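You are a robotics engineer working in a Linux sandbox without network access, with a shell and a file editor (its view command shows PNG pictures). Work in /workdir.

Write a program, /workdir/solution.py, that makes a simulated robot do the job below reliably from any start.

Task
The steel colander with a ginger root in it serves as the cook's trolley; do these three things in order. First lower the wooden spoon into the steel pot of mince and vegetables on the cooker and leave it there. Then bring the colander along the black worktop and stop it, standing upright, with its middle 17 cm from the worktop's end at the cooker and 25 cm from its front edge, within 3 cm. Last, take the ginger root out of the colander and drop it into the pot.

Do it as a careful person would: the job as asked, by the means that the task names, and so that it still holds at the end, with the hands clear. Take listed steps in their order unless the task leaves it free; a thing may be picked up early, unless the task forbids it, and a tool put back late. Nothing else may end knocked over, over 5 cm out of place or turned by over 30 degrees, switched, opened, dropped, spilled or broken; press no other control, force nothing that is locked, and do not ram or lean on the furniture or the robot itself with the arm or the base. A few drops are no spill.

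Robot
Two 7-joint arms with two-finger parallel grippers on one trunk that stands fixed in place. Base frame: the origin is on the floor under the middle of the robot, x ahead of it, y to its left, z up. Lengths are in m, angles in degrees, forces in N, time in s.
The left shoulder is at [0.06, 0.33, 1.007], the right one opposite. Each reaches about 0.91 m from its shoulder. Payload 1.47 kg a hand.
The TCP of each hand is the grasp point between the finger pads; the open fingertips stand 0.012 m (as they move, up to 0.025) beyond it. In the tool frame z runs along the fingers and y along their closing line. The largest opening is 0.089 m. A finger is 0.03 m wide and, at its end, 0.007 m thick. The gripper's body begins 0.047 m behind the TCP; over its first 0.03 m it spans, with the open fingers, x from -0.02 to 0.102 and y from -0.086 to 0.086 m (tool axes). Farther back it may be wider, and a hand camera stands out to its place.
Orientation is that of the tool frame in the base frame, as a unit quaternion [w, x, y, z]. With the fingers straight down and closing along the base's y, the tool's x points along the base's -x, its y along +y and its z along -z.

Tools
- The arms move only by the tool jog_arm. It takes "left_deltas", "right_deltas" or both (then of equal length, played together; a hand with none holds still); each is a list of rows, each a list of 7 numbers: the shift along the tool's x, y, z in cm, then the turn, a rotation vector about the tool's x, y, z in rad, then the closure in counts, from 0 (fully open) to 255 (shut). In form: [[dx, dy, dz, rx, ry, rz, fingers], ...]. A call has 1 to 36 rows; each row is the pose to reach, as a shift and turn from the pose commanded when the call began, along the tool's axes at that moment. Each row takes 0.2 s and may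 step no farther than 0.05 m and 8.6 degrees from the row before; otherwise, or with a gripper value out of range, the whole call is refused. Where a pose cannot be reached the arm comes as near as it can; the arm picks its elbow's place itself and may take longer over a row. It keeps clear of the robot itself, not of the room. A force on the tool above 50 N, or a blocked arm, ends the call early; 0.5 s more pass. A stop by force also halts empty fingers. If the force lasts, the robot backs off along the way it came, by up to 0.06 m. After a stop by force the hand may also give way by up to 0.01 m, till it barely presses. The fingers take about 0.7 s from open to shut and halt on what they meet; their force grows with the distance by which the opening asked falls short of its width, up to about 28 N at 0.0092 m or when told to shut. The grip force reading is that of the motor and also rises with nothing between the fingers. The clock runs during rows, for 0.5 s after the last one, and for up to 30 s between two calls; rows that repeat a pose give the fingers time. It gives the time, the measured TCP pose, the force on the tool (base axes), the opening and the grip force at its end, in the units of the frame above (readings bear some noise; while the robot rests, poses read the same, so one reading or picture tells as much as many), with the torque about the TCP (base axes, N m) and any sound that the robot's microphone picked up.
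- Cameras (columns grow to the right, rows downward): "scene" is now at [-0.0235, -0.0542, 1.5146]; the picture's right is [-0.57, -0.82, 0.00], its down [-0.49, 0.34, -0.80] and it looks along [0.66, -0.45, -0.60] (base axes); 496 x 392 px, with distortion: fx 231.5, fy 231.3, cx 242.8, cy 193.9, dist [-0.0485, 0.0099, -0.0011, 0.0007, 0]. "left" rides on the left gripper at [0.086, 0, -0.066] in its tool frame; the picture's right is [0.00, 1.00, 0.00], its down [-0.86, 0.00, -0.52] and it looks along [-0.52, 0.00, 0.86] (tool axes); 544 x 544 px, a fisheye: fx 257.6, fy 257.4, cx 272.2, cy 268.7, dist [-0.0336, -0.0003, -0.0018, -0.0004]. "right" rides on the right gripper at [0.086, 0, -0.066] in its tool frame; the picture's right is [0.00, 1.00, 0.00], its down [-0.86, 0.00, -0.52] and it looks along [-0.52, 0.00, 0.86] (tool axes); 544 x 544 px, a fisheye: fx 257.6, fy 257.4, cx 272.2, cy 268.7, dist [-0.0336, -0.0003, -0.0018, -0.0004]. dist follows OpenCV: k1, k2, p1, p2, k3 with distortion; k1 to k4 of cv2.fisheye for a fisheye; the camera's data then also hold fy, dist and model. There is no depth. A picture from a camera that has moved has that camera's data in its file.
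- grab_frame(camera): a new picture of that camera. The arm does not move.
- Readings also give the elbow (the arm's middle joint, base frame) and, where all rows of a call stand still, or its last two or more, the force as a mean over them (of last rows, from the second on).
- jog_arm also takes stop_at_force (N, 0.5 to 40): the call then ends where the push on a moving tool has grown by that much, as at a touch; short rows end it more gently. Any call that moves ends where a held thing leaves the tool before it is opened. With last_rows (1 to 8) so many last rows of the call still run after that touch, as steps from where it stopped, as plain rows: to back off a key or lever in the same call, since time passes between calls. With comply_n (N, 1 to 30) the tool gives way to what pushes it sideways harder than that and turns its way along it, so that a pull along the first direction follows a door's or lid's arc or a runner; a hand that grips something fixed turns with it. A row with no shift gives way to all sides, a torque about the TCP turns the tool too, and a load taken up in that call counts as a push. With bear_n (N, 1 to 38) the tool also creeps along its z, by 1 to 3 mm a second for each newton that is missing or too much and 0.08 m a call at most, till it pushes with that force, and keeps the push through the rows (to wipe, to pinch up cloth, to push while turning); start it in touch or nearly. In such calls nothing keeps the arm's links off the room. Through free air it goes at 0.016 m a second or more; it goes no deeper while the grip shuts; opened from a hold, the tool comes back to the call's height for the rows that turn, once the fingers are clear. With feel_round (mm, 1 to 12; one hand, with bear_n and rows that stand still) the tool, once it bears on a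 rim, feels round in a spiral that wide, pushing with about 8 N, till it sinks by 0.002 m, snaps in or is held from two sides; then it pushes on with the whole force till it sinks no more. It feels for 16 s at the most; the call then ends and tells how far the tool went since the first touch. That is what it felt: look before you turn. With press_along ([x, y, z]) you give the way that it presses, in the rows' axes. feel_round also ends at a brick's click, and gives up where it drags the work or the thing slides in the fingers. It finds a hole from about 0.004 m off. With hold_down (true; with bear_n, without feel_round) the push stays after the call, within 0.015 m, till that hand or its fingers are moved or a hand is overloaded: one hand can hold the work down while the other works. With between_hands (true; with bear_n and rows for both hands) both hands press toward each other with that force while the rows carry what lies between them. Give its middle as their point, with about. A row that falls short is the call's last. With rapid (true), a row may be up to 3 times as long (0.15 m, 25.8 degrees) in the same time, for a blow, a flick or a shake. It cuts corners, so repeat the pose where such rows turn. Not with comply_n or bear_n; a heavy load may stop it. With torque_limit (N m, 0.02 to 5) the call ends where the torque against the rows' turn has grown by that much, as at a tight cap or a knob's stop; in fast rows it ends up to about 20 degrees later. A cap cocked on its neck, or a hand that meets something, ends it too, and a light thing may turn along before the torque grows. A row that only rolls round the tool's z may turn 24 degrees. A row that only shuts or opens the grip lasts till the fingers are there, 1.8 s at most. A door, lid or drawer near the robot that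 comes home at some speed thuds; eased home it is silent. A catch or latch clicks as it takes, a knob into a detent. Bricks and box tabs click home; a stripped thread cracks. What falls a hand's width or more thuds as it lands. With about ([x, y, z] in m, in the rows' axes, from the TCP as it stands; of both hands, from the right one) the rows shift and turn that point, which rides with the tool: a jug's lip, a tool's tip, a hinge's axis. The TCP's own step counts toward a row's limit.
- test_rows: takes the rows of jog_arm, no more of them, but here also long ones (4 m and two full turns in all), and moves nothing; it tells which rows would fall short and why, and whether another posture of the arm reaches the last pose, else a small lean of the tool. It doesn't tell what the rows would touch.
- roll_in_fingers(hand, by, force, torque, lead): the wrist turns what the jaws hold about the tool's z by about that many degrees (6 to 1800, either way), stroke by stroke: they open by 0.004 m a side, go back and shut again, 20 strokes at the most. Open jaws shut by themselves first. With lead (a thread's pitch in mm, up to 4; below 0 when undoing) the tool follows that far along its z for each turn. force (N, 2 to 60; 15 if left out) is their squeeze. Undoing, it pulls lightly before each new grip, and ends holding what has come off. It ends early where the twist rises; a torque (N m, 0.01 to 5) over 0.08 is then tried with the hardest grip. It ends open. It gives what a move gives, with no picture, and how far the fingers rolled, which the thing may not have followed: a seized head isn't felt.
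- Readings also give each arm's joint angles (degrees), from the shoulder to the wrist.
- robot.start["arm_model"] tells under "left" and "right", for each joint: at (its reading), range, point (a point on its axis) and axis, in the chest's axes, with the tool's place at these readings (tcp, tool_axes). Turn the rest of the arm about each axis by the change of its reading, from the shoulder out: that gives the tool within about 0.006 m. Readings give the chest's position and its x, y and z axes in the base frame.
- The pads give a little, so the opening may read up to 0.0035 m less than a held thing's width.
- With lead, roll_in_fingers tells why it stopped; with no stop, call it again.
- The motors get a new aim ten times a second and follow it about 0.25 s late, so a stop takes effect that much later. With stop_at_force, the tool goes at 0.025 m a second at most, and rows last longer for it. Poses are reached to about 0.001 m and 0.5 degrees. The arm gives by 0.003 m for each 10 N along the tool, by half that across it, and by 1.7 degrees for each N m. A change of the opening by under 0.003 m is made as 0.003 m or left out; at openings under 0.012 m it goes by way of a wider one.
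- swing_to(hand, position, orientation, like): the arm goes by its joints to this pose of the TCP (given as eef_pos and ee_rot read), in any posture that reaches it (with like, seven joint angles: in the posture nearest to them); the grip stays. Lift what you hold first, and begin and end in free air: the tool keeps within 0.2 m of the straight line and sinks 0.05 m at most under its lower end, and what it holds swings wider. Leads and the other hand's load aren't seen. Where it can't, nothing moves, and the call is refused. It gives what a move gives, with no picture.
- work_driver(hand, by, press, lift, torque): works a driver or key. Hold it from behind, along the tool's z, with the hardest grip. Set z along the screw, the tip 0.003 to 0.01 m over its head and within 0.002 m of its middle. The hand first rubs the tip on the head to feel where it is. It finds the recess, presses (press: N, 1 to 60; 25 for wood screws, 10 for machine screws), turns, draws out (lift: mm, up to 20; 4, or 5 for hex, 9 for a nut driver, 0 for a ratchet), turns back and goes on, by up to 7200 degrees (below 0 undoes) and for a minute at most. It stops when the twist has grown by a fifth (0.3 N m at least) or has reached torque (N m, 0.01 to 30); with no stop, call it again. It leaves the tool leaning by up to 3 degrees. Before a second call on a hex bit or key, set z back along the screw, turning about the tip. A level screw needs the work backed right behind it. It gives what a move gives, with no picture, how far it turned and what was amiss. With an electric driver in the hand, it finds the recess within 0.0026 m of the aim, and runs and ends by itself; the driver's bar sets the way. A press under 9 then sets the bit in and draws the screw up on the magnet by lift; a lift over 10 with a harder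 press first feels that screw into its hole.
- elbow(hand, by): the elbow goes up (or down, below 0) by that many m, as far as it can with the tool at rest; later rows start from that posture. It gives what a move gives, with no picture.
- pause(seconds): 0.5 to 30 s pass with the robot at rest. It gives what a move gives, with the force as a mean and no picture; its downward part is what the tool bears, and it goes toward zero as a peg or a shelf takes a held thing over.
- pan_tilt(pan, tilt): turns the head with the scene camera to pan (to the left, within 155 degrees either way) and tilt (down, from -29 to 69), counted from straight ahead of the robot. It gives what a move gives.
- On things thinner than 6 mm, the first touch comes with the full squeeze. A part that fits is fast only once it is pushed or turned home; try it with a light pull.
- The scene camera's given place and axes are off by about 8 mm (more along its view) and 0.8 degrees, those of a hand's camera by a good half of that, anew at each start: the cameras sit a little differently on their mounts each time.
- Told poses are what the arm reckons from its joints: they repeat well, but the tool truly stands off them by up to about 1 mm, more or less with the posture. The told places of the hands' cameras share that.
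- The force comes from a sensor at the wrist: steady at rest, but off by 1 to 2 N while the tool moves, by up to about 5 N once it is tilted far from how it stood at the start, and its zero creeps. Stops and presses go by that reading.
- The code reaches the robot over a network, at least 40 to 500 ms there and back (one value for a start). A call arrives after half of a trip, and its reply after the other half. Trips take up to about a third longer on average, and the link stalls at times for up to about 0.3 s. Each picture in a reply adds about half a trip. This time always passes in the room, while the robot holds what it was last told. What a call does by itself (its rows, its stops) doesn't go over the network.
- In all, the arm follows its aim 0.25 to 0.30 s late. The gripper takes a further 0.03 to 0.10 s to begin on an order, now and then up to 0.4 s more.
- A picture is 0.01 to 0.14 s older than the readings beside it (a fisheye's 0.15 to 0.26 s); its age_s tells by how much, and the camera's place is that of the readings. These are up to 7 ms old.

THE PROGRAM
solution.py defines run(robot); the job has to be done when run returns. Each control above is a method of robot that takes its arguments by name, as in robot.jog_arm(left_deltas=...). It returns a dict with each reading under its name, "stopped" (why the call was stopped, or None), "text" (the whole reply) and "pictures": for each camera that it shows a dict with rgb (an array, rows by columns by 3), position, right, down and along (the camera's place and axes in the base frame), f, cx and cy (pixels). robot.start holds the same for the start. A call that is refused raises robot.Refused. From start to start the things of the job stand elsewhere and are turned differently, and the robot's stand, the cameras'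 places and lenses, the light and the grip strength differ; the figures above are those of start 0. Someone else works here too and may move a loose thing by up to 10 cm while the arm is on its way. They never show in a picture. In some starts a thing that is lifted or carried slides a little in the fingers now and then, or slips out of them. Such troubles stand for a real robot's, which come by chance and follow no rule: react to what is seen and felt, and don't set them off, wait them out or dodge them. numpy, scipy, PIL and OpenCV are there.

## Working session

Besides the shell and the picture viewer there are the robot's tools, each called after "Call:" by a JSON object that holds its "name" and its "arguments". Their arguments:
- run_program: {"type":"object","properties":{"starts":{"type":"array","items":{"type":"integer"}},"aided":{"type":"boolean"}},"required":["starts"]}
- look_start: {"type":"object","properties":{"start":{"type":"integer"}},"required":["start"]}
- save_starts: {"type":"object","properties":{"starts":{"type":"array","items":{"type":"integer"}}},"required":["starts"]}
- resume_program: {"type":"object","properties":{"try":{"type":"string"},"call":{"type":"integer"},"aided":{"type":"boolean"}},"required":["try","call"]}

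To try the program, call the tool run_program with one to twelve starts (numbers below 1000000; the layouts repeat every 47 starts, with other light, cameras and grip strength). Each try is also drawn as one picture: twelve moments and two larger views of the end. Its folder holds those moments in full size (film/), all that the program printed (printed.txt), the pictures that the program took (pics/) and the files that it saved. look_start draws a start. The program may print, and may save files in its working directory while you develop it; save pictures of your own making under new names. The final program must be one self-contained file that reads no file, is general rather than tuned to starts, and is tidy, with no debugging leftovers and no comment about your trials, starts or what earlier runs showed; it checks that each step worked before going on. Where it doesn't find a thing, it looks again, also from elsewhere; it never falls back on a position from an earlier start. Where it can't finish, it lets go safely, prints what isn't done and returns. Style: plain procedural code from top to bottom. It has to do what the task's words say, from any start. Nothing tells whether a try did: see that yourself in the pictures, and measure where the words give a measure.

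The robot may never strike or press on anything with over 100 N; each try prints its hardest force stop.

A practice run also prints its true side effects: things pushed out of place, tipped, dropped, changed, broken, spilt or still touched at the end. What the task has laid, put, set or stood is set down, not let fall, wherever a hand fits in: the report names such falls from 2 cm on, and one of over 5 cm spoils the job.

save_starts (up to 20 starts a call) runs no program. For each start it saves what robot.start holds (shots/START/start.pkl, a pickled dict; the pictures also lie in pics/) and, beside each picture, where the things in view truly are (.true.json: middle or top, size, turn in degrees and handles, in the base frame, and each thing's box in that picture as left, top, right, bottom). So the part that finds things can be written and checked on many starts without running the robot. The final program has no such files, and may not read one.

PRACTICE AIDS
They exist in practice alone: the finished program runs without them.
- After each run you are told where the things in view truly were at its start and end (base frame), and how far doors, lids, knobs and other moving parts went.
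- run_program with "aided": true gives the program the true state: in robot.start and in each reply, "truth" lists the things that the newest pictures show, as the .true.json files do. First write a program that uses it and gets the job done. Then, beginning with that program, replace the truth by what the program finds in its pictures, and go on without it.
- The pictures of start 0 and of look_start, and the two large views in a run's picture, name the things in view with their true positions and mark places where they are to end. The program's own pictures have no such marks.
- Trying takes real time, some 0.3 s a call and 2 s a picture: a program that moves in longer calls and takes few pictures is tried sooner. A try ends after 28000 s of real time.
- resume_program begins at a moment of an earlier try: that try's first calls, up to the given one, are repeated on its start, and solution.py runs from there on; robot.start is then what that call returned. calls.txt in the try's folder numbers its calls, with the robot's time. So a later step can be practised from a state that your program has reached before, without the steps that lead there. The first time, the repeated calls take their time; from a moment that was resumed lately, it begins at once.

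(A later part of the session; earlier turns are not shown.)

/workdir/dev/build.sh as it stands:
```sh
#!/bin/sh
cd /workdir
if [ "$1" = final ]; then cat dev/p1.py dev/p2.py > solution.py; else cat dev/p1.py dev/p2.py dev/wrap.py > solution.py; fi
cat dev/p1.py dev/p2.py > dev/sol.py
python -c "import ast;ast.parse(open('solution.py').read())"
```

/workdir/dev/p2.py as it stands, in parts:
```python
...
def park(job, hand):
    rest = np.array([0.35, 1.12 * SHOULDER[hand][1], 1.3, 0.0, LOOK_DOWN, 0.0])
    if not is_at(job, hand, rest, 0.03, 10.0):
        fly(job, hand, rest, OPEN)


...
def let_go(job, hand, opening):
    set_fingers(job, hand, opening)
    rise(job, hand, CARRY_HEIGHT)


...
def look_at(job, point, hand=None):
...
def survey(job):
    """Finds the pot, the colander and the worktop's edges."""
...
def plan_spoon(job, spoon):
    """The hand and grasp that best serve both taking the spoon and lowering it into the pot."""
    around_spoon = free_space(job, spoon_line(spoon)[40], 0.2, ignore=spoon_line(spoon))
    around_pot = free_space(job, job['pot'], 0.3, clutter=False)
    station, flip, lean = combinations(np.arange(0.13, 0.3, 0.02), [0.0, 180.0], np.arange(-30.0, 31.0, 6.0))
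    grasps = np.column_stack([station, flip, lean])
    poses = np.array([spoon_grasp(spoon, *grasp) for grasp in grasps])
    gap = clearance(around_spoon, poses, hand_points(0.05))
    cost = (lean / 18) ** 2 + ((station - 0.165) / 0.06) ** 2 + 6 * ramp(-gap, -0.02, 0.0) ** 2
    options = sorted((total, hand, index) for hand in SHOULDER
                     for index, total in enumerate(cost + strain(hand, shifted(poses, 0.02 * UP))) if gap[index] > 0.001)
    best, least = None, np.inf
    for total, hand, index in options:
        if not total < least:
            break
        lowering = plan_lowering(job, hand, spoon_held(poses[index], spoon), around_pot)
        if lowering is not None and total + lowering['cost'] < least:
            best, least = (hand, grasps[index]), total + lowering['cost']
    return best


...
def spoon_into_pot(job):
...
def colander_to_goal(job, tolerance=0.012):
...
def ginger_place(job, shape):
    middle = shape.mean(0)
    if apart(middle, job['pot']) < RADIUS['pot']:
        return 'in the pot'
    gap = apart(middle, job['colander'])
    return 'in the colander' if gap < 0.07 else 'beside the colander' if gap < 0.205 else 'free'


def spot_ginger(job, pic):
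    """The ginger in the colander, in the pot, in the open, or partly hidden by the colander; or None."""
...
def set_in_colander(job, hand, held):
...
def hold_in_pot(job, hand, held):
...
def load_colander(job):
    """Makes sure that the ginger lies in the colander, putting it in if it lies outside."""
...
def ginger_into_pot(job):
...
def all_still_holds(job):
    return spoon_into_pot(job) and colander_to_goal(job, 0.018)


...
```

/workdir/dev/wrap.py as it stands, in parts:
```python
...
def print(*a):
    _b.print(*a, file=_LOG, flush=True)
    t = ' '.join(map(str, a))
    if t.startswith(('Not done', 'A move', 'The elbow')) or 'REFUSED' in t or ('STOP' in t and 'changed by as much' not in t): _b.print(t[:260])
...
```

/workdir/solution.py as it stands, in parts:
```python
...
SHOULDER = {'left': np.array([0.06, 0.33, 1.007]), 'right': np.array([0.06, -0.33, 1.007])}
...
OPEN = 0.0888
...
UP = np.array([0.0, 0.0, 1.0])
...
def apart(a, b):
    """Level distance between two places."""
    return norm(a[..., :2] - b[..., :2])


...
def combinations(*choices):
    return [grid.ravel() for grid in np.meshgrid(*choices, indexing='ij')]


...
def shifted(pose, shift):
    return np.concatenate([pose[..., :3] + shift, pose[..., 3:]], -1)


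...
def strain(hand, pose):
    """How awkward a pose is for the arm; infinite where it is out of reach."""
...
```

```bash
cd /workdir; sed -n 421,806p dev/p2.py
```

```text
    if not 0.007 < opening_of(job, hand) < 0.03:
        let_go(job, hand, 0.05)
        return None
    return spoon_held(hand_pose(job, hand), spoon)


def lift_spoon(job, hand, spoon):
    """Lifts the held spoon over the rims, first drawing it out from under the colander's."""
    nearest = min(spoon_line(spoon), key=lambda point: apart(point, job['colander']))
    overlap = 0.17 - apart(nearest, job['colander'])
    if overlap > 0 and nearest[2] < RIM - 0.03:
        away = overlap * heading(bearing(nearest - job['colander'])) + 0.01 * UP
        move(job, hand, shifted(hand_pose(job, hand), away), 0.01, stop_at_force=4.0)
    rise(job, hand, CARRY_HEIGHT)
    raise_elbow(job, hand)


def lower_spoon(job, hand, held):
    """Carries the held spoon to the pot and sets it down in it, or else puts it back."""
    for attempt in range(3):
        lowering = plan_lowering(job, hand, held, free_space(job, job['pot'], 0.3, clutter=False))
        if lowering is None or not holds(job, hand):
            break
        over, rest = lowering['over'], lowering['rest']
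        if attempt == 0:
            move(job, hand, np.r_[at_height(worktop_point(job, 0.36, 0.08), CARRY_HEIGHT), over[3:]])
        if not (holds(job, hand) and move(job, hand, over)) or has_moved(job, take_picture(job, hand), 'pot'):
            continue
        if move(job, hand, shifted(rest, 0.035 * UP), 0.015, stop_at_force=8.0):
            if lower(job, hand, shifted(rest, -0.015 * UP), 2.5) < 0.045:
                set_fingers(job, hand, 0.032)
                move(job, hand, shifted(rest, 0.05 * UP), 0.015)
                move(job, hand, shifted(over, 0.04 * UP))
                return
        move(job, hand, over)
        break
    put_back(job, hand, held['pose'])


def spoon_into_pot(job):
    if job['spoon from pot'] is None:
        flat, score = max((find_spoon(pic, TOP) for pic in job['pics']), key=lambda fit: fit[1])
        likely = spoon_middle(flat) if score > 0.25 else worktop_point(job, 0.3, 0.1)
    else:
        likely, job['spoon from pot'] = job['pot'], None
    for _ in range(TRIES):
        spoon = locate_spoon(job, likely)
        if spoon is None:
            return False
        if is_in_pot(job, spoon):
            job['spoon from pot'] = shifted(spoon, -job['pot'])
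            return True
        likely = spoon_middle(spoon)
        plan = plan_spoon(job, spoon)
        if plan is None:
            look_at(job, likely + 0.15 * heading(spoon[3]))
            continue
        hand, grasp = plan
        held = take_spoon(job, hand, spoon, grasp)
        if held is not None:
            lift_spoon(job, hand, spoon)
            lower_spoon(job, hand, held)
            likely = hand_pose(job, hand)[:3]
    return False


# ---------------------------------------------------------------- the colander

def crowding(job, space, places, ginger):
    """How close the colander would come to other things at these places."""
    rings = [(COLANDER_FOOT, 0.004), (0.08, 0.04), (0.1, 0.065), (RADIUS['colander'], 0.12)]
    handles = [0.148 * heading(job['handles'] + angle) + 0.12 * UP for angle in (-12, 12, 168, 192)]
    outline = np.vstack([radius * heading(np.arange(0.0, 360.0, 15.0)) + z * UP for radius, z in rings] + handles)
    gap = distances(space, places[..., None, :] + outline).min(-1)
    if ginger is not None:
        gap = np.minimum(gap, apart(places, ginger) - COLANDER_FOOT - 0.04)
    return np.maximum(0.02 - gap, 0.0) / 0.02


def slide_costs(job, space, start, ends, ginger):
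    way = start[..., None, :] + np.linspace(0.05, 1, 12)[:, None] * (ends - start)[..., None, :]
    return norm(ends - start) * (1 + 10 * crowding(job, space, way, ginger).mean(-1))


def plan_slide(job, goal=None, ginger=None):
    """Places to slide the colander through: to goal, or else to where it leaves the ginger free."""
    start = at_height(job['colander'], TOP)
    space = free_space(job, start, 0.42, colander=False)
    places = plane_points(start, 0.28, 0.02).reshape(-1, 3)
    places = places[on_worktop(job, places, COLANDER_FOOT + 0.04)]
    cost = slide_costs(job, space, start, places, ginger)
    if goal is not None:
        cost += slide_costs(job, space, places, goal, ginger)
        direct = slide_costs(job, space, start, goal, ginger) < cost.min() + 0.03
        return [goal] if direct else [places[cost.argmin()], goal]
    cost += crowding(job, space, places, None) + 100 * np.maximum(0.25 - apart(places, ginger), 0.0)
    cost += 2 * np.maximum(apart(places, SHOULDER[nearer_hand(start)]) - 0.5, 0.0)
    return [places[cost.argmin()]]


def rim_grasp(middle, angle, flip):
    position = at_height(middle, RIM + fingertip(0.012) - 0.017) + (RADIUS['colander'] - 0.005) * heading(angle)
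    return np.concatenate([position, np.stack([angle + flip, 0 * angle, 0 * angle], -1)], -1)


def slide_colander(job, way):
    """Takes the colander by its rim and slides it over the worktop through these places."""
    angle, flip = combinations(np.arange(0.0, 360.0, 10.0), [-90.0, 90.0])
    space = free_space(job, job['colander'], 0.3, colander=False)
    options = []
    for hand in SHOULDER:
        cost = sum(strain(hand, shifted(rim_grasp(place, angle, flip), 0.02 * UP)) for place in [job['colander']] + way)
        cost[np.abs(wrap(2 * (angle - job['handles']))) < 2 * 38] = np.inf
        cost += 0.2 * np.abs(wrap(angle - bearing(way[-1] - job['colander']))) / 90
        options.append((*cheapest(cost, space, rim_grasp(job['colander'], angle, flip), hand_points(0.05), 0.04), hand))
    best, _, hand = min(options, key=lambda option: option[1])
    if best is None:
        return
    grasp = angle[best], flip[best]
    travel(job, hand, shifted(rim_grasp(job['colander'], *grasp), 0.09 * UP), 0.05)
    if not colander_in_place(job, hand):
        return
    pose = rim_grasp(job['colander'], *grasp)
    if lower(job, hand, shifted(pose, 0.03 * UP)) > 0.005 or has_moved(job, take_picture(job, hand), 'colander'):
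        return
    if lower(job, hand, pose) > 0.005:
        return
    set_fingers(job, hand, 0.0)
    for place in way:
        if not 0.003 < opening_of(job, hand) < 0.025:
            break
        arrived = move(job, hand, rim_grasp(place, *grasp), 0.012, stop_at_force=15.0)
        job['colander'] = at_height(hand_pose(job, hand)[:3] - rim_grasp(np.zeros(3), *grasp)[:3], RIM)
        if not arrived:
            break
    let_go(job, hand, 0.045)


def off_goal(job):
    return apart(job['colander'], worktop_point(job, GOAL_FROM_FRONT, GOAL_FROM_END))


def colander_to_goal(job, tolerance=0.012):
    for _ in range(TRIES):
        if not locate_vessel(job, 'colander'):
            return False
        if off_goal(job) < tolerance:
            return True
        slide_colander(job, plan_slide(job, goal=worktop_point(job, GOAL_FROM_FRONT, GOAL_FROM_END)))
    return False


# ---------------------------------------------------------------- the ginger

def ginger_place(job, shape):
    middle = shape.mean(0)
    if apart(middle, job['pot']) < RADIUS['pot']:
        return 'in the pot'
    gap = apart(middle, job['colander'])
    return 'in the colander' if gap < 0.07 else 'beside the colander' if gap < 0.205 else 'free'


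def spot_ginger(job, pic):
    """The ginger in the colander, in the pot, in the open, or partly hidden by the colander; or None."""
    for level, near, radius, share in ((COLANDER_FLOOR, job['colander'], 0.07, 1.0), (FOOD, job['pot'], 0.125, 0.6),
                                       (TOP, pic['position'], 0.35, 1.0), (TOP, job['colander'], 0.2, 0.4)):
        shape = find_ginger(pic, level, near, radius, share)
        if shape is not None:
            return shape
    return None


def locate_ginger(job):
    """Looks in the colander, where the ginger was last, around the colander, then everywhere."""
    if not locate_vessel(job, 'colander'):
        return None
    last = [] if job['ginger'] is None else [job['ginger']]
    around = [job['colander'] + 0.3 * heading(job['square'] + angle) for angle in (40, -40, 0, 110, -110, 180)]
    for place in [job['colander']] + last + around + lookouts(job['pot']):
        shape = spot_ginger(job, job['pics'][-1] if place is job['colander'] else look_at(job, place))
        if shape is not None and apart(shape.mean(0), place) > 0.08 and ginger_place(job, shape) != 'beside the colander':
            shape = spot_ginger(job, look_at(job, shape.mean(0)))
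        if shape is not None:
            job['ginger'] = shape.mean(0)
            return shape
    return None


def ginger_pinches(shape):
    """Rows of middle, heading, width and cost for the strips of the ginger that the pads could pinch."""
    centre, pinches = shape.mean(0), []
    for yaw, offset in zip(*combinations(np.arange(0.0, 360.0, 7.5), np.arange(-0.03, 0.031, 0.005))):
        along, across = (shape - centre) @ heading(yaw) - offset, (shape - centre) @ heading(yaw + 90)
        under, nearby = np.abs(along) < 0.011, across[np.abs(along) < 0.021]
        if under.sum() < 150 or np.ptp(nearby) > 0.078:
            continue
        low, high, width = across[under].min(), across[under].max(), np.ptp(nearby)
        skew = along[under & (across > high - 0.0015)].mean() - along[under & (across < low + 0.0015)].mean()
        cost = (skew / 0.012) ** 2 + (offset / 0.012) ** 2 + ((width - high + low) / 0.004) ** 2
        middle = centre + offset * heading(yaw) + (nearby.min() + width / 2) * heading(yaw + 90)
        pinches.append([*middle, yaw, width, cost + 3 * ramp(width, 0.064, 0.078) ** 2])
    return np.array(pinches).reshape(-1, 6)


def ginger_grasps(shape):
    """Poses for these pinches, also leaning, higher or to one side, with the widths and costs."""
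    pinches = ginger_pinches(shape)
    index, lean, higher, aside = combinations(np.arange(len(pinches)), np.arange(-12.0, 31.0, 6.0),
                                              [0.0, 0.004, 0.008, 0.012], [-1.0, -0.5, 0.0, 0.5, 1.0])
    middle, (yaw, width, cost), tilt = pinches[index, :3], pinches[index, 3:].T, np.radians(lean)
    above = 0.003 + higher + fingertip(width) * np.cos(tilt) + 0.016 * np.abs(np.sin(tilt)) - GINGER_HEIGHT / 2
    position = middle + above[:, None] * (UP - np.tan(tilt)[:, None] * heading(yaw))
    position += (aside * ((OPEN - width) / 2 - 0.005))[:, None] * heading(yaw + 90)
    cost = cost + (lean / 25) ** 2 + (higher / 0.004) ** 2 + 2 * aside ** 2
    return np.column_stack([position, yaw, lean, 0 * yaw]), width, cost


def plan_ginger(job, shape, destination):
    """The hand, pose and width with which to take the ginger clear of everything else, or None."""
    outside = ginger_place(job, shape) == 'free'
    if outside:
        look_at(job, shape.mean(0) + 0.12 * heading(bearing(job['colander'] - shape.mean(0)) + 90))
    space = free_space(job, shape.mean(0), 0.22, clutter=outside, ignore=shape[::25])
    poses, width, cost = ginger_grasps(shape)
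    options = []
    for hand in SHOULDER:
        total = cost + strain(hand, shifted(poses, 0.03 * UP)) + 20 * max(apart(destination, SHOULDER[hand]) - 0.7, 0)
        options.append((*cheapest(total, space, poses, hand_points(OPEN), 0.025), hand))
    best, _, hand = min(options, key=lambda option: option[1])
    return None if best is None else (hand, poses[best], width[best])


def take_ginger(job, hand, shape, pose, width):
    """Takes the ginger and lifts it over the rims. Returns the pose and its outline in the hand, or None."""
    level = shape[0, 2] - GINGER_HEIGHT / 2
    travel(job, hand, lifted(pose, CARRY_HEIGHT))
    for height in (CARRY_HEIGHT, RIM + 0.04):
        if hand_pose(job, hand)[2] > height + 0.01 and lower(job, hand, lifted(pose, height), 4.0) > 0.01:
            return None
        pic = take_picture(job, hand)
        closer = find_ginger(pic, level, shape.mean(0), 0.02)
        if has_moved(job, pic, 'colander') or closer is None:
            return None
    shift = closer.mean(0) - shape.mean(0)
    pose, shape = shifted(pose, shift), shape + shift
    move(job, hand, lifted(pose, RIM + 0.03))
    if lower(job, hand, pose) > (0.008 if on_worktop(job, pose[:3], 0.0) else 0.025):
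        return None
    set_fingers(job, hand, 0.0)
    outline = (shape[::25] - pose[:3]) @ tool_axes(pose)
    between_pads = outline[np.abs(outline[:, 0]) < 0.02, 1]
    outline[:, 1] -= (between_pads.min() + between_pads.max()) / 2
    held = {'pose': hand_pose(job, hand), 'outline': outline, 'release': min(opening_of(job, hand) + 0.025, OPEN)}
    if opening_of(job, hand) > 0.5 * width:
        rise(job, hand, CARRY_HEIGHT)
        raise_elbow(job, hand)
        if holds(job, hand):
            return held
    let_go(job, hand, OPEN)
    return None


def poses_holding(held, middles, yaw, lean):
    """Poses of the tool that put the held ginger's middle at these points."""
    poses = np.column_stack([middles, yaw, lean, 0 * yaw])
    return shifted(poses, -tool_axes(poses) @ held['outline'].mean(0))


def pose_in_colander(job, hand, held):
    """The pose that has the held ginger lying in the middle of the colander, or None."""
    x, y, yaw, lean = combinations(*[[-0.012, 0.0, 0.012]] * 2, np.arange(0.0, 360.0, 10.0), np.arange(-12.0, 31.0, 3.0))
    middles = at_height(job['colander'], COLANDER_FLOOR + GINGER_HEIGHT / 2) + np.column_stack([x, y, 0 * x])
    poses = poses_holding(held, middles, yaw, lean)
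    cost = strain(hand, shifted(poses, 0.12 * UP)) + ((lean - held['pose'][4]) / 10) ** 2
    cost += 0.3 * (wrap(yaw - held['pose'][3]) / 90) ** 2 + (np.hypot(x, y) / 0.006) ** 2
    space = free_space(job, job['colander'], 0.22, clutter=False)
    best, _ = cheapest(cost, space, poses, hand_points(held['release']), 0.018)
    return None if best is None else poses[best]


def pose_in_pot(job, hand, held):
    """The pose that has the held ginger a little above the food and beside the spoon, or None."""
    x, y, z, yaw, lean = combinations(*[np.arange(-0.075, 0.076, 0.015)] * 2, np.arange(0.035, 0.12, 0.02),
                                      np.arange(-60.0, 61.0, 20.0), np.arange(0.0, 46.0, 9.0))
    middles = at_height(job['pot'], FOOD) + np.column_stack([x, y, z])
    poses = poses_holding(held, middles, yaw + bearing(job['pot'] - SHOULDER[hand]), lean)
    beside_spoon = apart(middles[:, None], spoon_line(shifted(job['spoon from pot'], job['pot']))[::4]).min(1)
    cost = strain(hand, shifted(poses, (RIM + 0.06 - poses[:, 2:3]) * UP)) + (z / 0.06) ** 2 + (lean / 40) ** 2
    cost += 6 * ramp(-beside_spoon, -0.065, -0.02) ** 2
    cost[np.hypot(x, y) > 0.077] = np.inf
    outline = np.vstack([hand_points(held['release']), held['outline']])
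    best, _ = cheapest(cost, free_space(job, job['pot'], 0.3, clutter=False), poses, outline, 0.02)
    return None if best is None else poses[best]


def set_in_colander(job, hand, held):
    for _ in range(3):
        pose = pose_in_colander(job, hand, held)
        if pose is None or not holds(job, hand):
            return False
        if move(job, hand, lifted(pose, CARRY_HEIGHT)) and colander_in_place(job, hand):
            return lower(job, hand, shifted(pose, -0.015 * UP), 2.5) < 0.035
    return False


def hold_in_pot(job, hand, held):
    yaw = bearing(job['pot'] - SHOULDER[hand])
    move(job, hand, np.r_[at_height(job['pot'] - 0.22 * heading(yaw), CARRY_HEIGHT + 0.02), yaw, LOOK_DOWN, 0.0])
    has_moved(job, take_picture(job, hand), 'pot')
    pose = pose_in_pot(job, hand, held)
    if pose is None or not holds(job, hand):
        return False
    return move(job, hand, lifted(pose, CARRY_HEIGHT)) and lower(job, hand, pose, 2.5) < 0.035


def move_ginger(job, shape, vessel):
    """Takes the ginger and sets it in the colander or drops it in the pot, or else puts it back."""
    plan = plan_ginger(job, shape, job[vessel])
    if plan is None:
        return
    hand, pose, width = plan
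    held = take_ginger(job, hand, shape, pose, width)
    if held is None:
        return
    if hold_in_pot(job, hand, held) if vessel == 'pot' else set_in_colander(job, hand, held):
        let_go(job, hand, held['release'])
        job['ginger'] = job[vessel]
    else:
        put_back(job, hand, held['pose'])
        job['ginger'] = hand_pose(job, hand)[:3]
        locate_vessel(job, vessel)


def load_colander(job):
    """Makes sure that the ginger lies in the colander, putting it in if it lies outside."""
    for _ in range(TRIES):
        shape = locate_ginger(job)
        if shape is None:
            return False
        place = ginger_place(job, shape)
        if place == 'in the colander':
            return True
        print('The ginger is not in the colander yet.')
        if place == 'beside the colander':
            slide_colander(job, plan_slide(job, ginger=job['ginger']))
        else:
            move_ginger(job, shape, 'colander')
    return False


def ginger_into_pot(job):
    for _ in range(TRIES):
        shape = locate_ginger(job)
        if shape is None:
            return False
        place = ginger_place(job, shape)
        if place == 'in the pot':
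            return True
        if place != 'beside the colander' and off_goal(job) < 0.02:
            move_ginger(job, shape, 'pot')
        elif not (load_colander(job) and colander_to_goal(job)):
            return False
    return False


# ---------------------------------------------------------------- the job

def all_still_holds(job):
    return spoon_into_pot(job) and colander_to_goal(job, 0.018)


def run(robot):
    job = {'robot': robot, 'reading': robot.start, 'opening': {'left': OPEN, 'right': OPEN}, 'pics': [],
           'pot': None, 'colander': None, 'ginger': None, 'spoon from pot': None}
    steps = [('finding the pot, the colander and the worktop', survey),
             ('lowering the spoon into the pot', spoon_into_pot),
             ('having the ginger in the colander', load_colander),
             ('bringing the colander to its place', colander_to_goal),
             ('dropping the ginger into the pot', ginger_into_pot),
             ('seeing the spoon and the colander still in their places', all_still_holds)]
    while steps and steps[0][1](job):
        print('Done:', steps.pop(0)[0])
    for name, _ in steps:
        print('Not done:', name)
    for hand in SHOULDER:
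        park(job, hand)
```

```bash
cd /workdir; cat dev/wrap.py; ls runs | tail -30; cat dev/ev2.py
```

```text
# ================================================================ DEV WRAPPER
import sys as _sys, pickle as _pickle, time as _time
_run = run
import builtins as _b
_LOG = open('log.txt', 'w')
def print(*a):
    _b.print(*a, file=_LOG, flush=True)
    t = ' '.join(map(str, a))
    if t.startswith(('Not done', 'A move', 'The elbow')) or 'REFUSED' in t or ('STOP' in t and 'changed by as much' not in t): _b.print(t[:260])
_JOB = {}
def _short(v):
    if isinstance(v, np.ndarray):
        return str(np.round(v, 3).tolist()) if v.size <= 6 else 'arr%s mean %s' % (v.shape, np.round(v.mean(0), 3).tolist() if v.ndim == 2 else '')
    if isinstance(v, (tuple, list)): return '(' + ', '.join(_short(x) for x in v) + ')'
    if isinstance(v, dict): return '{' + ', '.join('%s: %s' % (k, _short(x)) for k, x in v.items()) + '}'
    if isinstance(v, (float, np.floating)): return '%.3f' % v
    return str(v)
def _trace(name):
    f = globals().get(name)
    if f is None: return
    def g(*a, **k):
        t = _time.process_time(); r = f(*a, **k)
        print('  >', name, _short(r), '(%.1fs)' % (_time.process_time() - t))
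        return r
    globals()[name] = g
for _n in ('find_handles spot_spoon triangulate_spoon locate_spoon spoon_still_there spot_ginger find_worktop plan_spoon plan_slide plan_ginger '
           'lower colander_in_place pose_in_pot pose_in_colander off_goal').split():
    _trace(_n)
_fv, _rs, _fg = find_vessel, refine_spoon, find_ginger
def find_vessel(pic, vessel, near=None):
    r = _fv(pic, vessel, near)
    if r[0] is not None: print('  > find_vessel', vessel, 'any' if near is None else 'near %.0fmm' % (1000 * apart(r[0], near)), _short(r))
    return r
def refine_spoon(*a):
    r = _rs(*a)
    if _sys._getframe(1).f_code.co_name == 'spoon_still_there': print('  > refine', _short(r), 'shift %.0f' % (1000 * apart(spoon_middle(r[0]), spoon_middle(a[1]))))
    return r
def find_ginger(*a):
    r = _fg(*a)
    if _sys._getframe(1).f_code.co_name == 'take_ginger': print('  > find_ginger', _short(r))
    return r
def _who():
    f, names = _sys._getframe(2), []
    while f and len(names) < 3:
        n = f.f_code.co_name
        if n not in ('g', 'move', 'jog', 'take_picture', 'fly') and not n.startswith('<'): names.append(n)
        f = f.f_back
    return '<'.join(names)
class _Spy:
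    def __init__(s, r):
        s.r = r; s.start = r.start; s.Refused = r.Refused; s.last = {}; s.n = 0; s.meta = []; s.q = r.start
    def __getattr__(s, name):
        f = getattr(s.r, name)
        def g(**k):
            s.n += 1
            who = _who()
            try: q = f(**k)
            except s.r.Refused as e:
                print('#%d REFUSED %s %s' % (s.n, who, e)); raise
            if name == 'test_rows':
                print('#%d test %s' % (s.n, q['text'][:300])); return q
            h = 'left' if 'left_deltas' in k or k.get('hand') == 'left' or k.get('camera') == 'left' else 'right'
            if name != 'grab_frame': s.q = q
            p = hand_pose({'reading': s.q}, h)
            if name == 'grab_frame':
                s.meta.append(dict(n=s.n, who=who, hand=h, pose=p, width=s.q[h + '_width'], truth=q.get('truth'), pos=np.array(q['pictures'][k['camera']]['position'])))
                _pickle.dump(s.meta, open('meta.pkl', 'wb'))
                print('#%d PIC %d %s %s' % (s.n, len(s.meta) - 1, k['camera'], who))
            else:
                print('#%d t%.0f %s %s %s %s J%s el%.2f F%s w%.4f %s' % (s.n, q['t'], who, h[0], np.round(p[:3], 3).tolist(), np.round(p[3:]).astype(int).tolist(),
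                      np.round(q[h + '_joint angles']).astype(int).tolist(), q[h + '_elbow'][2], q[h + '_ft_force'], q[h + '_width'], ('STOP ' + q['stopped'][:200]) if q['stopped'] else ''))
                for l in q['text'].split('\n'):
                    if not l.startswith(('t:', 'left', 'right', 'chest', 'head', 'stopped')): print('     TEXT', l[:200])
            for t in q.get('truth') or []:
                if t['name'] in ('wooden spoon', 'steel pot', 'colander', 'ginger root'):
                    v = (t['centre'], t['yaw'], t['tilt'], t['foot_top_z'])
                    if s.last.get(t['name']) != v: print('     TRUE', t['name'], *v)
                    s.last[t['name']] = v
            return q
        return g
_move = move
def move(job, hand, target, *a, **k):
    ok = _move(job, hand, target, *a, **k)
    if not ok and not job['reading']['stopped']: print('     SHORT of', _short(np.array(target)))
    return ok
def run(robot):
    _run(_Spy(robot))
012_start16
012_start17
012_start18
012_start19
012_start37
012_start9
013_start0
014_start0
015_start11
015_start13
015_start17
015_start19
015_start2
015_start7
016_start20
016_start21
016_start22
016_start23
016_start24
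016_start25
016_start26
016_start7
017_start20
017_start22
017_start25
017_start27
017_start28
017_start29
017_start30
017_start7
"""Per run: pot nudges, largest colander tilt, unplanned touches, repeats, forces, lowest elbow."""
import sys,glob,re,numpy as np,collections
for d in sorted(sum([glob.glob('/workdir/runs/%s*'%a) for a in sys.argv[1:]],[])):
    L=open(d+'/log.txt').read().split('\n'); pot=[];tilt=0;el=9;F=0;C=collections.Counter();touch=[];call='';sp=[];gg=[]
    for l in L:
        if l.startswith('#') and ' PIC ' not in l and 'REFUSED' not in l:
            call=l; el=min(el,float(re.search(r' el(\S+)',l)[1])); F=max(F,np.linalg.norm(eval(re.search(r' F(\[.*?\])',l)[1])))
            who=l.split()[2]
            if 'changed by as' in l and not re.match('lower<(take_spoon|lower_spoon|set_in_col)',who): touch.append(l.split()[0]+who.split('<')[0]+'<'+who.split('<')[1])
        m=re.match(r'\s+TRUE (.*?) (\[.*?\]) (\S+) (\S+) (\[.*\])',l)
        if m and m[1]=='steel pot': pot.append(eval(m[2]))
        if m and m[1]=='colander': tilt=max(tilt,float(m[4]))
        if m and m[1]=='wooden spoon' and 'set_fingers<lower_spoon' in call: sp.append((prev,eval(m[2])[2]))
        if m and m[1]=='wooden spoon': prev=eval(m[2])[2]
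        m=re.match(r'\s+> (plan_spoon|plan_slide|plan_ginger|spot_ginger) (None)?',l)
        if m: C[m[1][5:]+('X' if m[2] else '')+('s' if m[1][0]=='s' else '')]+=1
    print(d.split('/')[-1],'pot moved %.0f'%(1000*np.ptp(pot,axis=0).max()) if pot else '','tilt',tilt,'el',el,'F %.0f'%F,dict(C),'spoon drop',[round(1000*(a-b)) for a,b in sp],touch)
```

```bash
cd /workdir; for s in 20 25 27; do echo "=== $s"; python - <<EOF
import re
L=open('runs/017_start$s/log.txt').read().split('\n')
for i,l in enumerate(L):
    if 'changed by as' in l and 'lower<take_ginger' in l:
        print('\n'.join(x[:200] for x in L[max(0,i-16):i+5])); print('--')
EOF
done
```

```text
=== 20
#60 PIC 18 right look_at<plan_ginger<move_ginger
  > find_vessel colander near 5mm ([0.353, -0.442, 1.045], 0.723)
  > plan_ginger (right, [0.48, -0.638, 0.941, 285.0, 0.0, 0.0], 0.073) (1.7s)
#61 t150 travel<take_ginger<move_ginger r [0.463, -0.625, 1.244] [-75, 0, 0] J[-40, 23, 8, 37, -4, 120, 40] el1.25 F[0.2, 0.1, -0.2] w0.0887 
#62 t151 travel<take_ginger<move_ginger r [0.48, -0.637, 1.161] [-75, 0, 0] J[-42, 13, 7, 68, -1, 99, 40] el1.28 F[-0.3, 0.0, 0.1] w0.0887 
#63 PIC 19 right take_ginger<move_ginger<load_colander
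  > find_ginger arr(1968, 3) mean [0.475, -0.64, 0.934]
  > find_vessel colander near 6mm ([0.353, -0.444, 1.045], 0.489)
#64 t156 lower<take_ginger<move_ginger r [0.48, -0.638, 1.084] [-75, 0, 0] J[-42, 9, 6, 87, -1, 84, 39] el1.29 F[0.1, 0.1, 0.3] w0.0887 
     TRUE colander [0.39, -0.503, 0.983] -81.0 0 [0.92, 1.045]
  > lower -0.000 (0.0s)
#65 PIC 20 right take_ginger<move_ginger<load_colander
     TRUE colander [0.403, -0.523, 0.982] -81.0 0 [0.92, 1.045]
  > find_ginger arr(1777, 3) mean [0.475, -0.639, 0.934]
  > find_vessel colander near 77mm ([0.392, -0.508, 1.045], 0.427)
#66 t158 take_ginger<move_ginger<load_colander r [0.475, -0.639, 1.076] [-75, 0, 0] J[-42, 7, 6, 90, -1, 82, 39] el1.29 F[0.0, 0.3, 0.0] w0.0887 
#67 t160 lower<take_ginger<move_ginger r [0.476, -0.639, 1.057] [-75, 0, 0] J[-42, 7, 6, 93, -1, 79, 39] el1.29 F[0.3, 0.5, 0.6] w0.0887 STOP stopped in row 4 (right hand): the force on the tool chang
  > lower 0.117 (0.0s)
#68 t162 rise<travel<look_at r [0.461, -0.629, 1.245] [-75, 0, 0] J[-39, 22, 5, 39, -2, 118, 39] el1.26 F[-0.1, 0.2, 0.1] w0.0887 
#69 t166 travel<look_at<locate_vessel r [0.341, -0.433, 1.245] [-20, 31, 0] J[-26, -50, 2, 121, 4, 78, -3] el1.23 F[-0.1, 0.2, -0.2] w0.0887 
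#70 PIC 21 right look_at<locate_vessel<locate_ginger
--
The ginger is not in the colander yet.
#92 t214 travel<look_at<plan_ginger r [0.326, -0.641, 1.244] [-50, 31, 0] J[-37, -32, -8, 112, -7, 68, 6] el1.28 F[-0.2, 0.4, 0.2] w0.0887 
#93 PIC 29 right look_at<plan_ginger<move_ginger
  > find_vessel colander near 6mm ([0.358, -0.458, 1.045], 0.728)
  > plan_ginger (right, [0.479, -0.638, 0.94, 270.0, 0.0, 0.0], 0.074) (1.4s)
#94 t219 travel<take_ginger<move_ginger r [0.462, -0.625, 1.246] [-90, 1, 0] J[-37, 22, 2, 39, -2, 118, 54] el1.26 F[0.1, -0.2, 0.3] w0.0887 
#95 t221 travel<take_ginger<move_ginger r [0.479, -0.638, 1.16] [-90, 0, 0] J[-38, 13, 2, 68, 0, 99, 54] el1.28 F[-0.1, 0.3, 0.0] w0.0887 
#96 PIC 30 right take_ginger<move_ginger<load_colander
  > find_ginger arr(1958, 3) mean [0.474, -0.64, 0.934]
  > find_vessel colander near 11mm ([0.355, -0.462, 1.045], 0.568)
#97 t225 lower<take_ginger<move_ginger r [0.48, -0.637, 1.085] [-90, 0, 0] J[-37, 9, 1, 87, 0, 84, 54] el1.29 F[-0.3, 0.2, 0.5] w0.0887 
  > lower 0.000 (0.0s)
#98 PIC 31 right take_ginger<move_ginger<load_colander
  > find_ginger arr(1835, 3) mean [0.473, -0.639, 0.934]
  > find_vessel colander near 11mm ([0.353, -0.462, 1.045], 0.528)
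#99 t227 take_ginger<move_ginger<load_colander r [0.474, -0.639, 1.074] [-90, 0, 0] J[-38, 8, 1, 90, 0, 82, 53] el1.29 F[-0.4, 0.2, 0.2] w0.0887 
#100 t232 lower<take_ginger<move_ginger r [0.473, -0.639, 0.981] [-90, 0, 0] J[-37, 8, 0, 104, 0, 67, 53] el1.29 F[-0.3, 0.0, 0.2] w0.0887 STOP stopped in row 12 (right hand): the force on the tool ch
  > lower 0.041 (0.0s)
#101 t235 rise<travel<look_at r [0.459, -0.629, 1.245] [-90, 0, 0] J[-36, 23, -1, 38, 1, 119, 53] el1.26 F[-0.1, 0.1, -0.1] w0.0887 
#102 t239 travel<look_at<locate_vessel r [0.338, -0.444, 1.244] [-22, 31, 0] J[-19, -50, -1, 122, -2, 78, 2] el1.24 F[0.1, 0.6, 0.1] w0.0887 
#103 PIC 32 right look_at<locate_vessel<locate_ginger
--
=== 25
#59 t130 travel<look_at<plan_ginger r [0.275, -0.632, 1.244] [-54, 31, 0] J[-27, -41, -15, 116, -17, 73, 14] el1.26 F[0.1, 0.5, 0.6] w0.0884 
#60 PIC 18 right look_at<plan_ginger<move_ginger
  > find_vessel colander near 4mm ([0.304, -0.435, 1.045], 0.542)
  > plan_ginger (right, [0.423, -0.628, 0.942, 285.0, 6.0, 0.0], 0.072) (1.5s)
#61 t132 raise_elbow<travel<take_ginger r [0.276, -0.632, 1.244] [-54, 31, 0] J[-41, -39, -7, 116, -8, 71, 7] el1.27 F[-0.1, 0.1, 0.7] w0.0884 
#62 t135 travel<take_ginger<move_ginger r [0.423, -0.628, 1.245] [-75, 6, 0] J[-40, 5, 3, 65, -4, 105, 37] el1.29 F[-0.1, 0.2, -0.3] w0.0884 
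#63 t136 travel<take_ginger<move_ginger r [0.423, -0.628, 1.16] [-75, 6, 0] J[-40, -4, 2, 90, -4, 88, 37] el1.30 F[-0.3, 0.0, 0.4] w0.0884 
#64 PIC 19 right take_ginger<move_ginger<load_colander
  > find_ginger arr(1920, 3) mean [0.424, -0.634, 0.934]
  > find_vessel colander near 2mm ([0.298, -0.435, 1.045], 0.563)
#65 t141 lower<take_ginger<move_ginger r [0.423, -0.628, 1.085] [-75, 6, 0] J[-40, -6, 2, 106, -4, 76, 38] el1.30 F[0.0, 0.1, 0.2] w0.0884 
     TRUE colander [0.343, -0.466, 0.982] -79.0 0 [0.92, 1.045]
  > lower 0.000 (0.0s)
#66 PIC 20 right take_ginger<move_ginger<load_colander
  > find_ginger arr(1848, 3) mean [0.423, -0.633, 0.934]
#67 t142 take_ginger<move_ginger<load_colander r [0.422, -0.627, 1.075] [-75, 6, 0] J[-40, -6, 2, 107, -4, 74, 38] el1.30 F[-0.1, -0.2, -0.2] w0.0884 
#68 t148 lower<take_ginger<move_ginger r [0.423, -0.627, 0.964] [-75, 6, 0] J[-39, -3, 1, 122, -4, 57, 40] el1.30 F[0.0, 0.1, 1.2] w0.0884 STOP stopped in row 14 (right hand): the force on the tool ch
     TRUE colander [0.341, -0.46, 0.982] -79.0 0 [0.92, 1.045]
  > lower 0.022 (0.0s)
#69 t151 rise<travel<look_at r [0.422, -0.627, 1.244] [-75, 6, 0] J[-37, 5, 0, 66, -4, 105, 37] el1.29 F[-0.2, 0.3, -0.1] w0.0884 
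#70 t154 travel<look_at<locate_vessel r [0.335, -0.451, 1.244] [-23, 31, 0] J[-23, -50, 0, 122, 0, 78, 0] el1.24 F[-0.3, 0.3, 1.1] w0.0884 
--
=== 27
#58 t141 travel<look_at<plan_ginger r [0.326, -0.598, 1.244] [-45, 31, 0] J[-22, -39, -13, 115, -14, 72, 11] el1.27 F[-0.4, 0.4, 0.1] w0.0889 
#59 PIC 18 right look_at<plan_ginger<move_ginger
  > find_vessel colander near 8mm ([0.351, -0.396, 1.045], 0.732)
  > plan_ginger (right, [0.483, -0.585, 0.943, 285.0, 6.0, 0.0], 0.071) (1.3s)
#60 t145 travel<take_ginger<move_ginger r [0.484, -0.584, 1.245] [-75, 6, 0] J[-24, 12, -6, 56, -3, 108, 44] el1.28 F[-0.1, 0.4, 0.0] w0.0889 
#61 t146 travel<take_ginger<move_ginger r [0.483, -0.585, 1.16] [-75, 6, 0] J[-23, 2, -6, 84, -4, 90, 46] el1.30 F[-0.3, 0.2, 0.4] w0.0889 
#62 PIC 19 right take_ginger<move_ginger<load_colander
  > find_ginger arr(1722, 3) mean [0.479, -0.592, 0.934]
  > find_vessel colander near 12mm ([0.349, -0.4, 1.045], 0.479)
#63 t151 lower<take_ginger<move_ginger r [0.483, -0.585, 1.086] [-75, 6, 0] J[-23, 0, -6, 99, -4, 77, 47] el1.30 F[-0.2, 0.3, 0.4] w0.0889 
     TRUE colander [0.401, -0.414, 0.982] -80.0 0 [0.92, 1.045]
  > lower 0.000 (0.0s)
#64 PIC 20 right take_ginger<move_ginger<load_colander
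  > find_ginger arr(1689, 3) mean [0.479, -0.591, 0.934]
  > find_vessel colander near 53mm ([0.4, -0.423, 1.045], 0.308)
#65 t153 take_ginger<move_ginger<load_colander r [0.478, -0.586, 1.075] [-75, 6, 0] J[-23, -1, -6, 102, -5, 76, 46] el1.30 F[-0.3, 0.6, 0.3] w0.0889 
#66 t158 lower<take_ginger<move_ginger r [0.478, -0.586, 0.966] [-75, 6, 0] J[-23, 1, -7, 117, -5, 57, 48] el1.30 F[-0.3, 0.3, 1.3] w0.0889 STOP stopped in row 14 (right hand): the force on the tool c
  > lower 0.023 (0.0s)
#67 t162 rise<travel<look_at r [0.478, -0.585, 1.244] [-75, 6, 0] J[-23, 10, -8, 58, -3, 107, 44] el1.29 F[-0.3, 0.5, -0.5] w0.0889 
#68 t165 travel<look_at<locate_vessel r [0.354, -0.39, 1.244] [-12, 31, 0] J[-4, -50, -3, 122, -6, 78, 5] el1.24 F[-0.6, 0.1, -0.4] w0.0889 
#69 PIC 21 right look_at<locate_vessel<locate_ginger
--
```

```bash
cd /workdir; python - <<'EOF'
import re,glob
for d in sorted(glob.glob('runs/01[67]_*')):
    L=open(d+'/log.txt').read().split('\n')
    out=[]
    for i,l in enumerate(L):
        m=re.match(r'#(\d+) PIC \d+ \w+ (take_ginger<move_ginger<\w+|take_spoon|slide_colander)',l)
        if m and m[2].startswith('take_g'):
            r='none'
            for x in L[i+1:i+6]:
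                if x.startswith('#'): break
                k=re.search(r'find_vessel colander near (\d+)mm .*, ([\d.]+)\)',x)
                if k: r=k[1]+'mm:'+k[2][:4]
            out.append(m[2].split('<')[-1][0]+' '+r)
    print(d[5:],out)
EOF
```

```text
016_start20 ['l 7mm:0.50', 'l none', 'g 9mm:0.46', 'g 9mm:0.40', 'g 10mm:0.46', 'g 9mm:0.38', 'g 9mm:0.45', 'g 9mm:0.39', 'g 10mm:0.44', 'g 9mm:0.39', 'g 7mm:0.44', 'g 8mm:0.45', 'g 7mm:0.46', 'g 9mm:0.45', 'g 11mm:0.46', 'g 10mm:0.42', 'g 9mm:0.47', 'g 9mm:0.41']
016_start21 ['l 13mm:0.35', 'l none', 'g 10mm:0.71', 'g 9mm:0.64']
016_start22 ['l 7mm:0.39', 'l none', 'l 0mm:0.63', 'l 2mm:0.73', 'g 2mm:0.56', 'g 2mm:0.54', 'g 2mm:0.57', 'g 1mm:0.53', 'g 3mm:0.56', 'g 1mm:0.55', 'g 1mm:0.57', 'g 2mm:0.54', 'g 3mm:0.56', 'g 3mm:0.54', 'g 2mm:0.57', 'g 2mm:0.55', 'g 2mm:0.57', 'g 3mm:0.54', 'g 2mm:0.57', 'g 3mm:0.54']
016_start23 ['l 11mm:0.41', 'l none', 'g 8mm:0.68', 'g 6mm:0.60']
016_start24 ['l 9mm:0.49', 'l none', 'g 3mm:0.55', 'g 4mm:0.51', 'g 4mm:0.54', 'g 4mm:0.53', 'g 3mm:0.54', 'g 4mm:0.53', 'g 4mm:0.66', 'g 2mm:0.62', 'g 3mm:0.65', 'g 3mm:0.64']
016_start25 ['l 4mm:0.58', 'l none', 'g 9mm:0.50', 'g 12mm:0.55']
016_start26 ['l 13mm:0.54', 'l none', 'g 8mm:0.62', 'g 10mm:0.64']
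016_start7 ['l 0mm:0.39', 'l none', 'g 4mm:0.50', 'g 4mm:0.46', 'g 6mm:0.51', 'g 6mm:0.46', 'g 6mm:0.50', 'g 6mm:0.46', 'g 5mm:0.49', 'g 4mm:0.53', 'g 4mm:0.52', 'g 6mm:0.49', 'g 5mm:0.53', 'g 7mm:0.50', 'g 5mm:0.52', 'g 5mm:0.46', 'g 4mm:0.51', 'g 4mm:0.44']
017_start20 ['l 6mm:0.48', 'l 77mm:0.42', 'l 11mm:0.56', 'l 11mm:0.52', 'l 11mm:0.54', 'l 12mm:0.52', 'g 8mm:0.52', 'g 7mm:0.53']
017_start22 ['l 8mm:0.40', 'l none', 'g 5mm:0.50', 'g 4mm:0.43']
017_start25 ['l 2mm:0.56', 'l none', 'l 4mm:0.64', 'l none', 'l 3mm:0.64', 'l none', 'g 2mm:0.49', 'g 5mm:0.49', 'g 8mm:0.56', 'g 11mm:0.50']
017_start27 ['l 12mm:0.47', 'l 53mm:0.30', 'l 13mm:0.55', 'l none', 'g 13mm:0.60', 'g 12mm:0.63']
017_start28 ['l 10mm:0.42', 'l none', 'g 4mm:0.67', 'g 2mm:0.66']
017_start29 ['l 8mm:0.41', 'l none', 'l 10mm:0.40', 'l none', 'g 2mm:0.68', 'g 1mm:0.66']
017_start30 ['l 1mm:0.46', 'l none', 'l 4mm:0.46', 'l 2mm:0.43', 'g 3mm:0.54', 'g 5mm:0.52']
017_start7 ['l 3mm:0.51', 'l none', 'g 5mm:0.52', 'g 3mm:0.52']
```

```bash
cd /workdir; python - <<'EOF'
s=open('dev/p2.py').read()
old=s[s.index("    if hold_in_pot(job, hand, held) if vessel"):s.index("        let_go(job, hand, held['release'])")]
new="""    if vessel == 'pot':
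        arrived = hold_in_pot(job, hand, held)
    else:
        arrived = set_in_colander(job, hand, held)
    if arrived:
"""
s=s.replace(old,new)
tail=s[s.index("def all_still_holds(job):"):]
s=s.replace(tail,'''def take_steps(job):
    """Takes the steps in their order. Returns what is not done, or None."""
    if not survey(job):
        return 'all three steps, as the pot, the colander or the worktop was not found'
    if not spoon_into_pot(job):
        return 'all three steps, as the spoon did not get into the pot'
    print('The spoon is in the pot.')
    if not load_colander(job):
        return 'the steps with the colander and the ginger, as the ginger is not in the colander'
    if not colander_to_goal(job):
        return 'bringing the colander to its place, and dropping the ginger into the pot'
    print('The colander stands at its place with the ginger.')
    if not ginger_into_pot(job):
        return 'dropping the ginger into the pot'
    print('The ginger is in the pot.')
    if not spoon_into_pot(job):
        return 'leaving the spoon in the pot'
    if not colander_to_goal(job, 0.018):
        return 'leaving the colander at its place'
    return None


def run(robot):
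    job = {'robot': robot, 'reading': robot.start, 'opening': {'left': OPEN, 'right': OPEN}, 'pics': [],
           'pot': None, 'colander': None, 'ginger': None, 'spoon from pot': None}
    left_to_do = take_steps(job)
    print('The job is done.' if left_to_do is None else 'Not done: ' + left_to_do)
    for hand in SHOULDER:
        park(job, hand)
''')
open('dev/p2.py','w').write(s)
EOF
sh dev/build.sh final; python -m pyflakes solution.py 2>&1 | head; awk 'length>120{print FILENAME": "FNR": "length}' solution.py; wc -l solution.py; grep -n "truth\|open(" solution.py
```

```text
python3.13: No module named pyflakes
solution.py: 831: 121
solution.py: 1041: 122
solution.py: 1131: 121
1260 solution.py
```

```bash
cd /workdir; python - <<'EOF'
s=open('dev/p2.py').read()
a="""    options = sorted((total, hand, index) for hand in SHOULDER
                     for index, total in enumerate(cost + strain(hand, shifted(poses, 0.02 * UP))) if gap[index] > 0.001)
"""
b="""    cost[gap <= 0.001] = np.inf
    options = sorted((total, hand, index) for hand in SHOULDER
                     for index, total in enumerate(cost + strain(hand, shifted(poses, 0.02 * UP))))
"""
assert a in s; s=s.replace(a,b)
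a="""        if shape is not None and apart(shape.mean(0), place) > 0.08 and ginger_place(job, shape) != 'beside the colander':
            shape = spot_ginger(job, look_at(job, shape.mean(0)))
"""
b="""        seen_askew = shape is not None and apart(shape.mean(0), place) > 0.08
        if seen_askew and ginger_place(job, shape) != 'beside the colander':
            shape = spot_ginger(job, look_at(job, shape.mean(0)))
"""
assert a in s; s=s.replace(a,b)
a="""    x, y, yaw, lean = combinations(*[[-0.012, 0.0, 0.012]] * 2, np.arange(0.0, 360.0, 10.0), np.arange(-12.0, 31.0, 3.0))
"""
b="""    offsets = [-0.012, 0.0, 0.012]
    x, y, yaw, lean = combinations(offsets, offsets, np.arange(0.0, 360.0, 10.0), np.arange(-12.0, 31.0, 3.0))
"""
assert a in s; s=s.replace(a,b)
open('dev/p2.py','w').write(s)
EOF
sh dev/build.sh final; awk 'length>120{print FILENAME": "FNR": "length}' solution.py
python - <<'EOF'
import ast,collections
src=open('/workdir/solution.py').read(); t=ast.parse(src)
names=collections.Counter(n.id for n in ast.walk(t) if isinstance(n,ast.Name) and isinstance(n.ctx,ast.Load))
for n in t.body:
    if isinstance(n,ast.FunctionDef):
        if not names[n.name]: print('unused fn',n.name)
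        loc=collections.Counter(x.id for x in ast.walk(n) if isinstance(x,ast.Name) and isinstance(x.ctx,ast.Load))
        for x in ast.walk(n):
            if isinstance(x,ast.Name) and isinstance(x.ctx,ast.Store) and not loc[x.id] and x.id!='_': print('unused var',n.name,x.id)
        for a in n.args.args:
            if not loc[a.arg]: print('unused arg',n.name,a.arg)
    if isinstance(n,ast.Assign) and not names[n.targets[0].id]: print('unused const',n.targets[0].id)
EOF
```

```text
unused fn run
```

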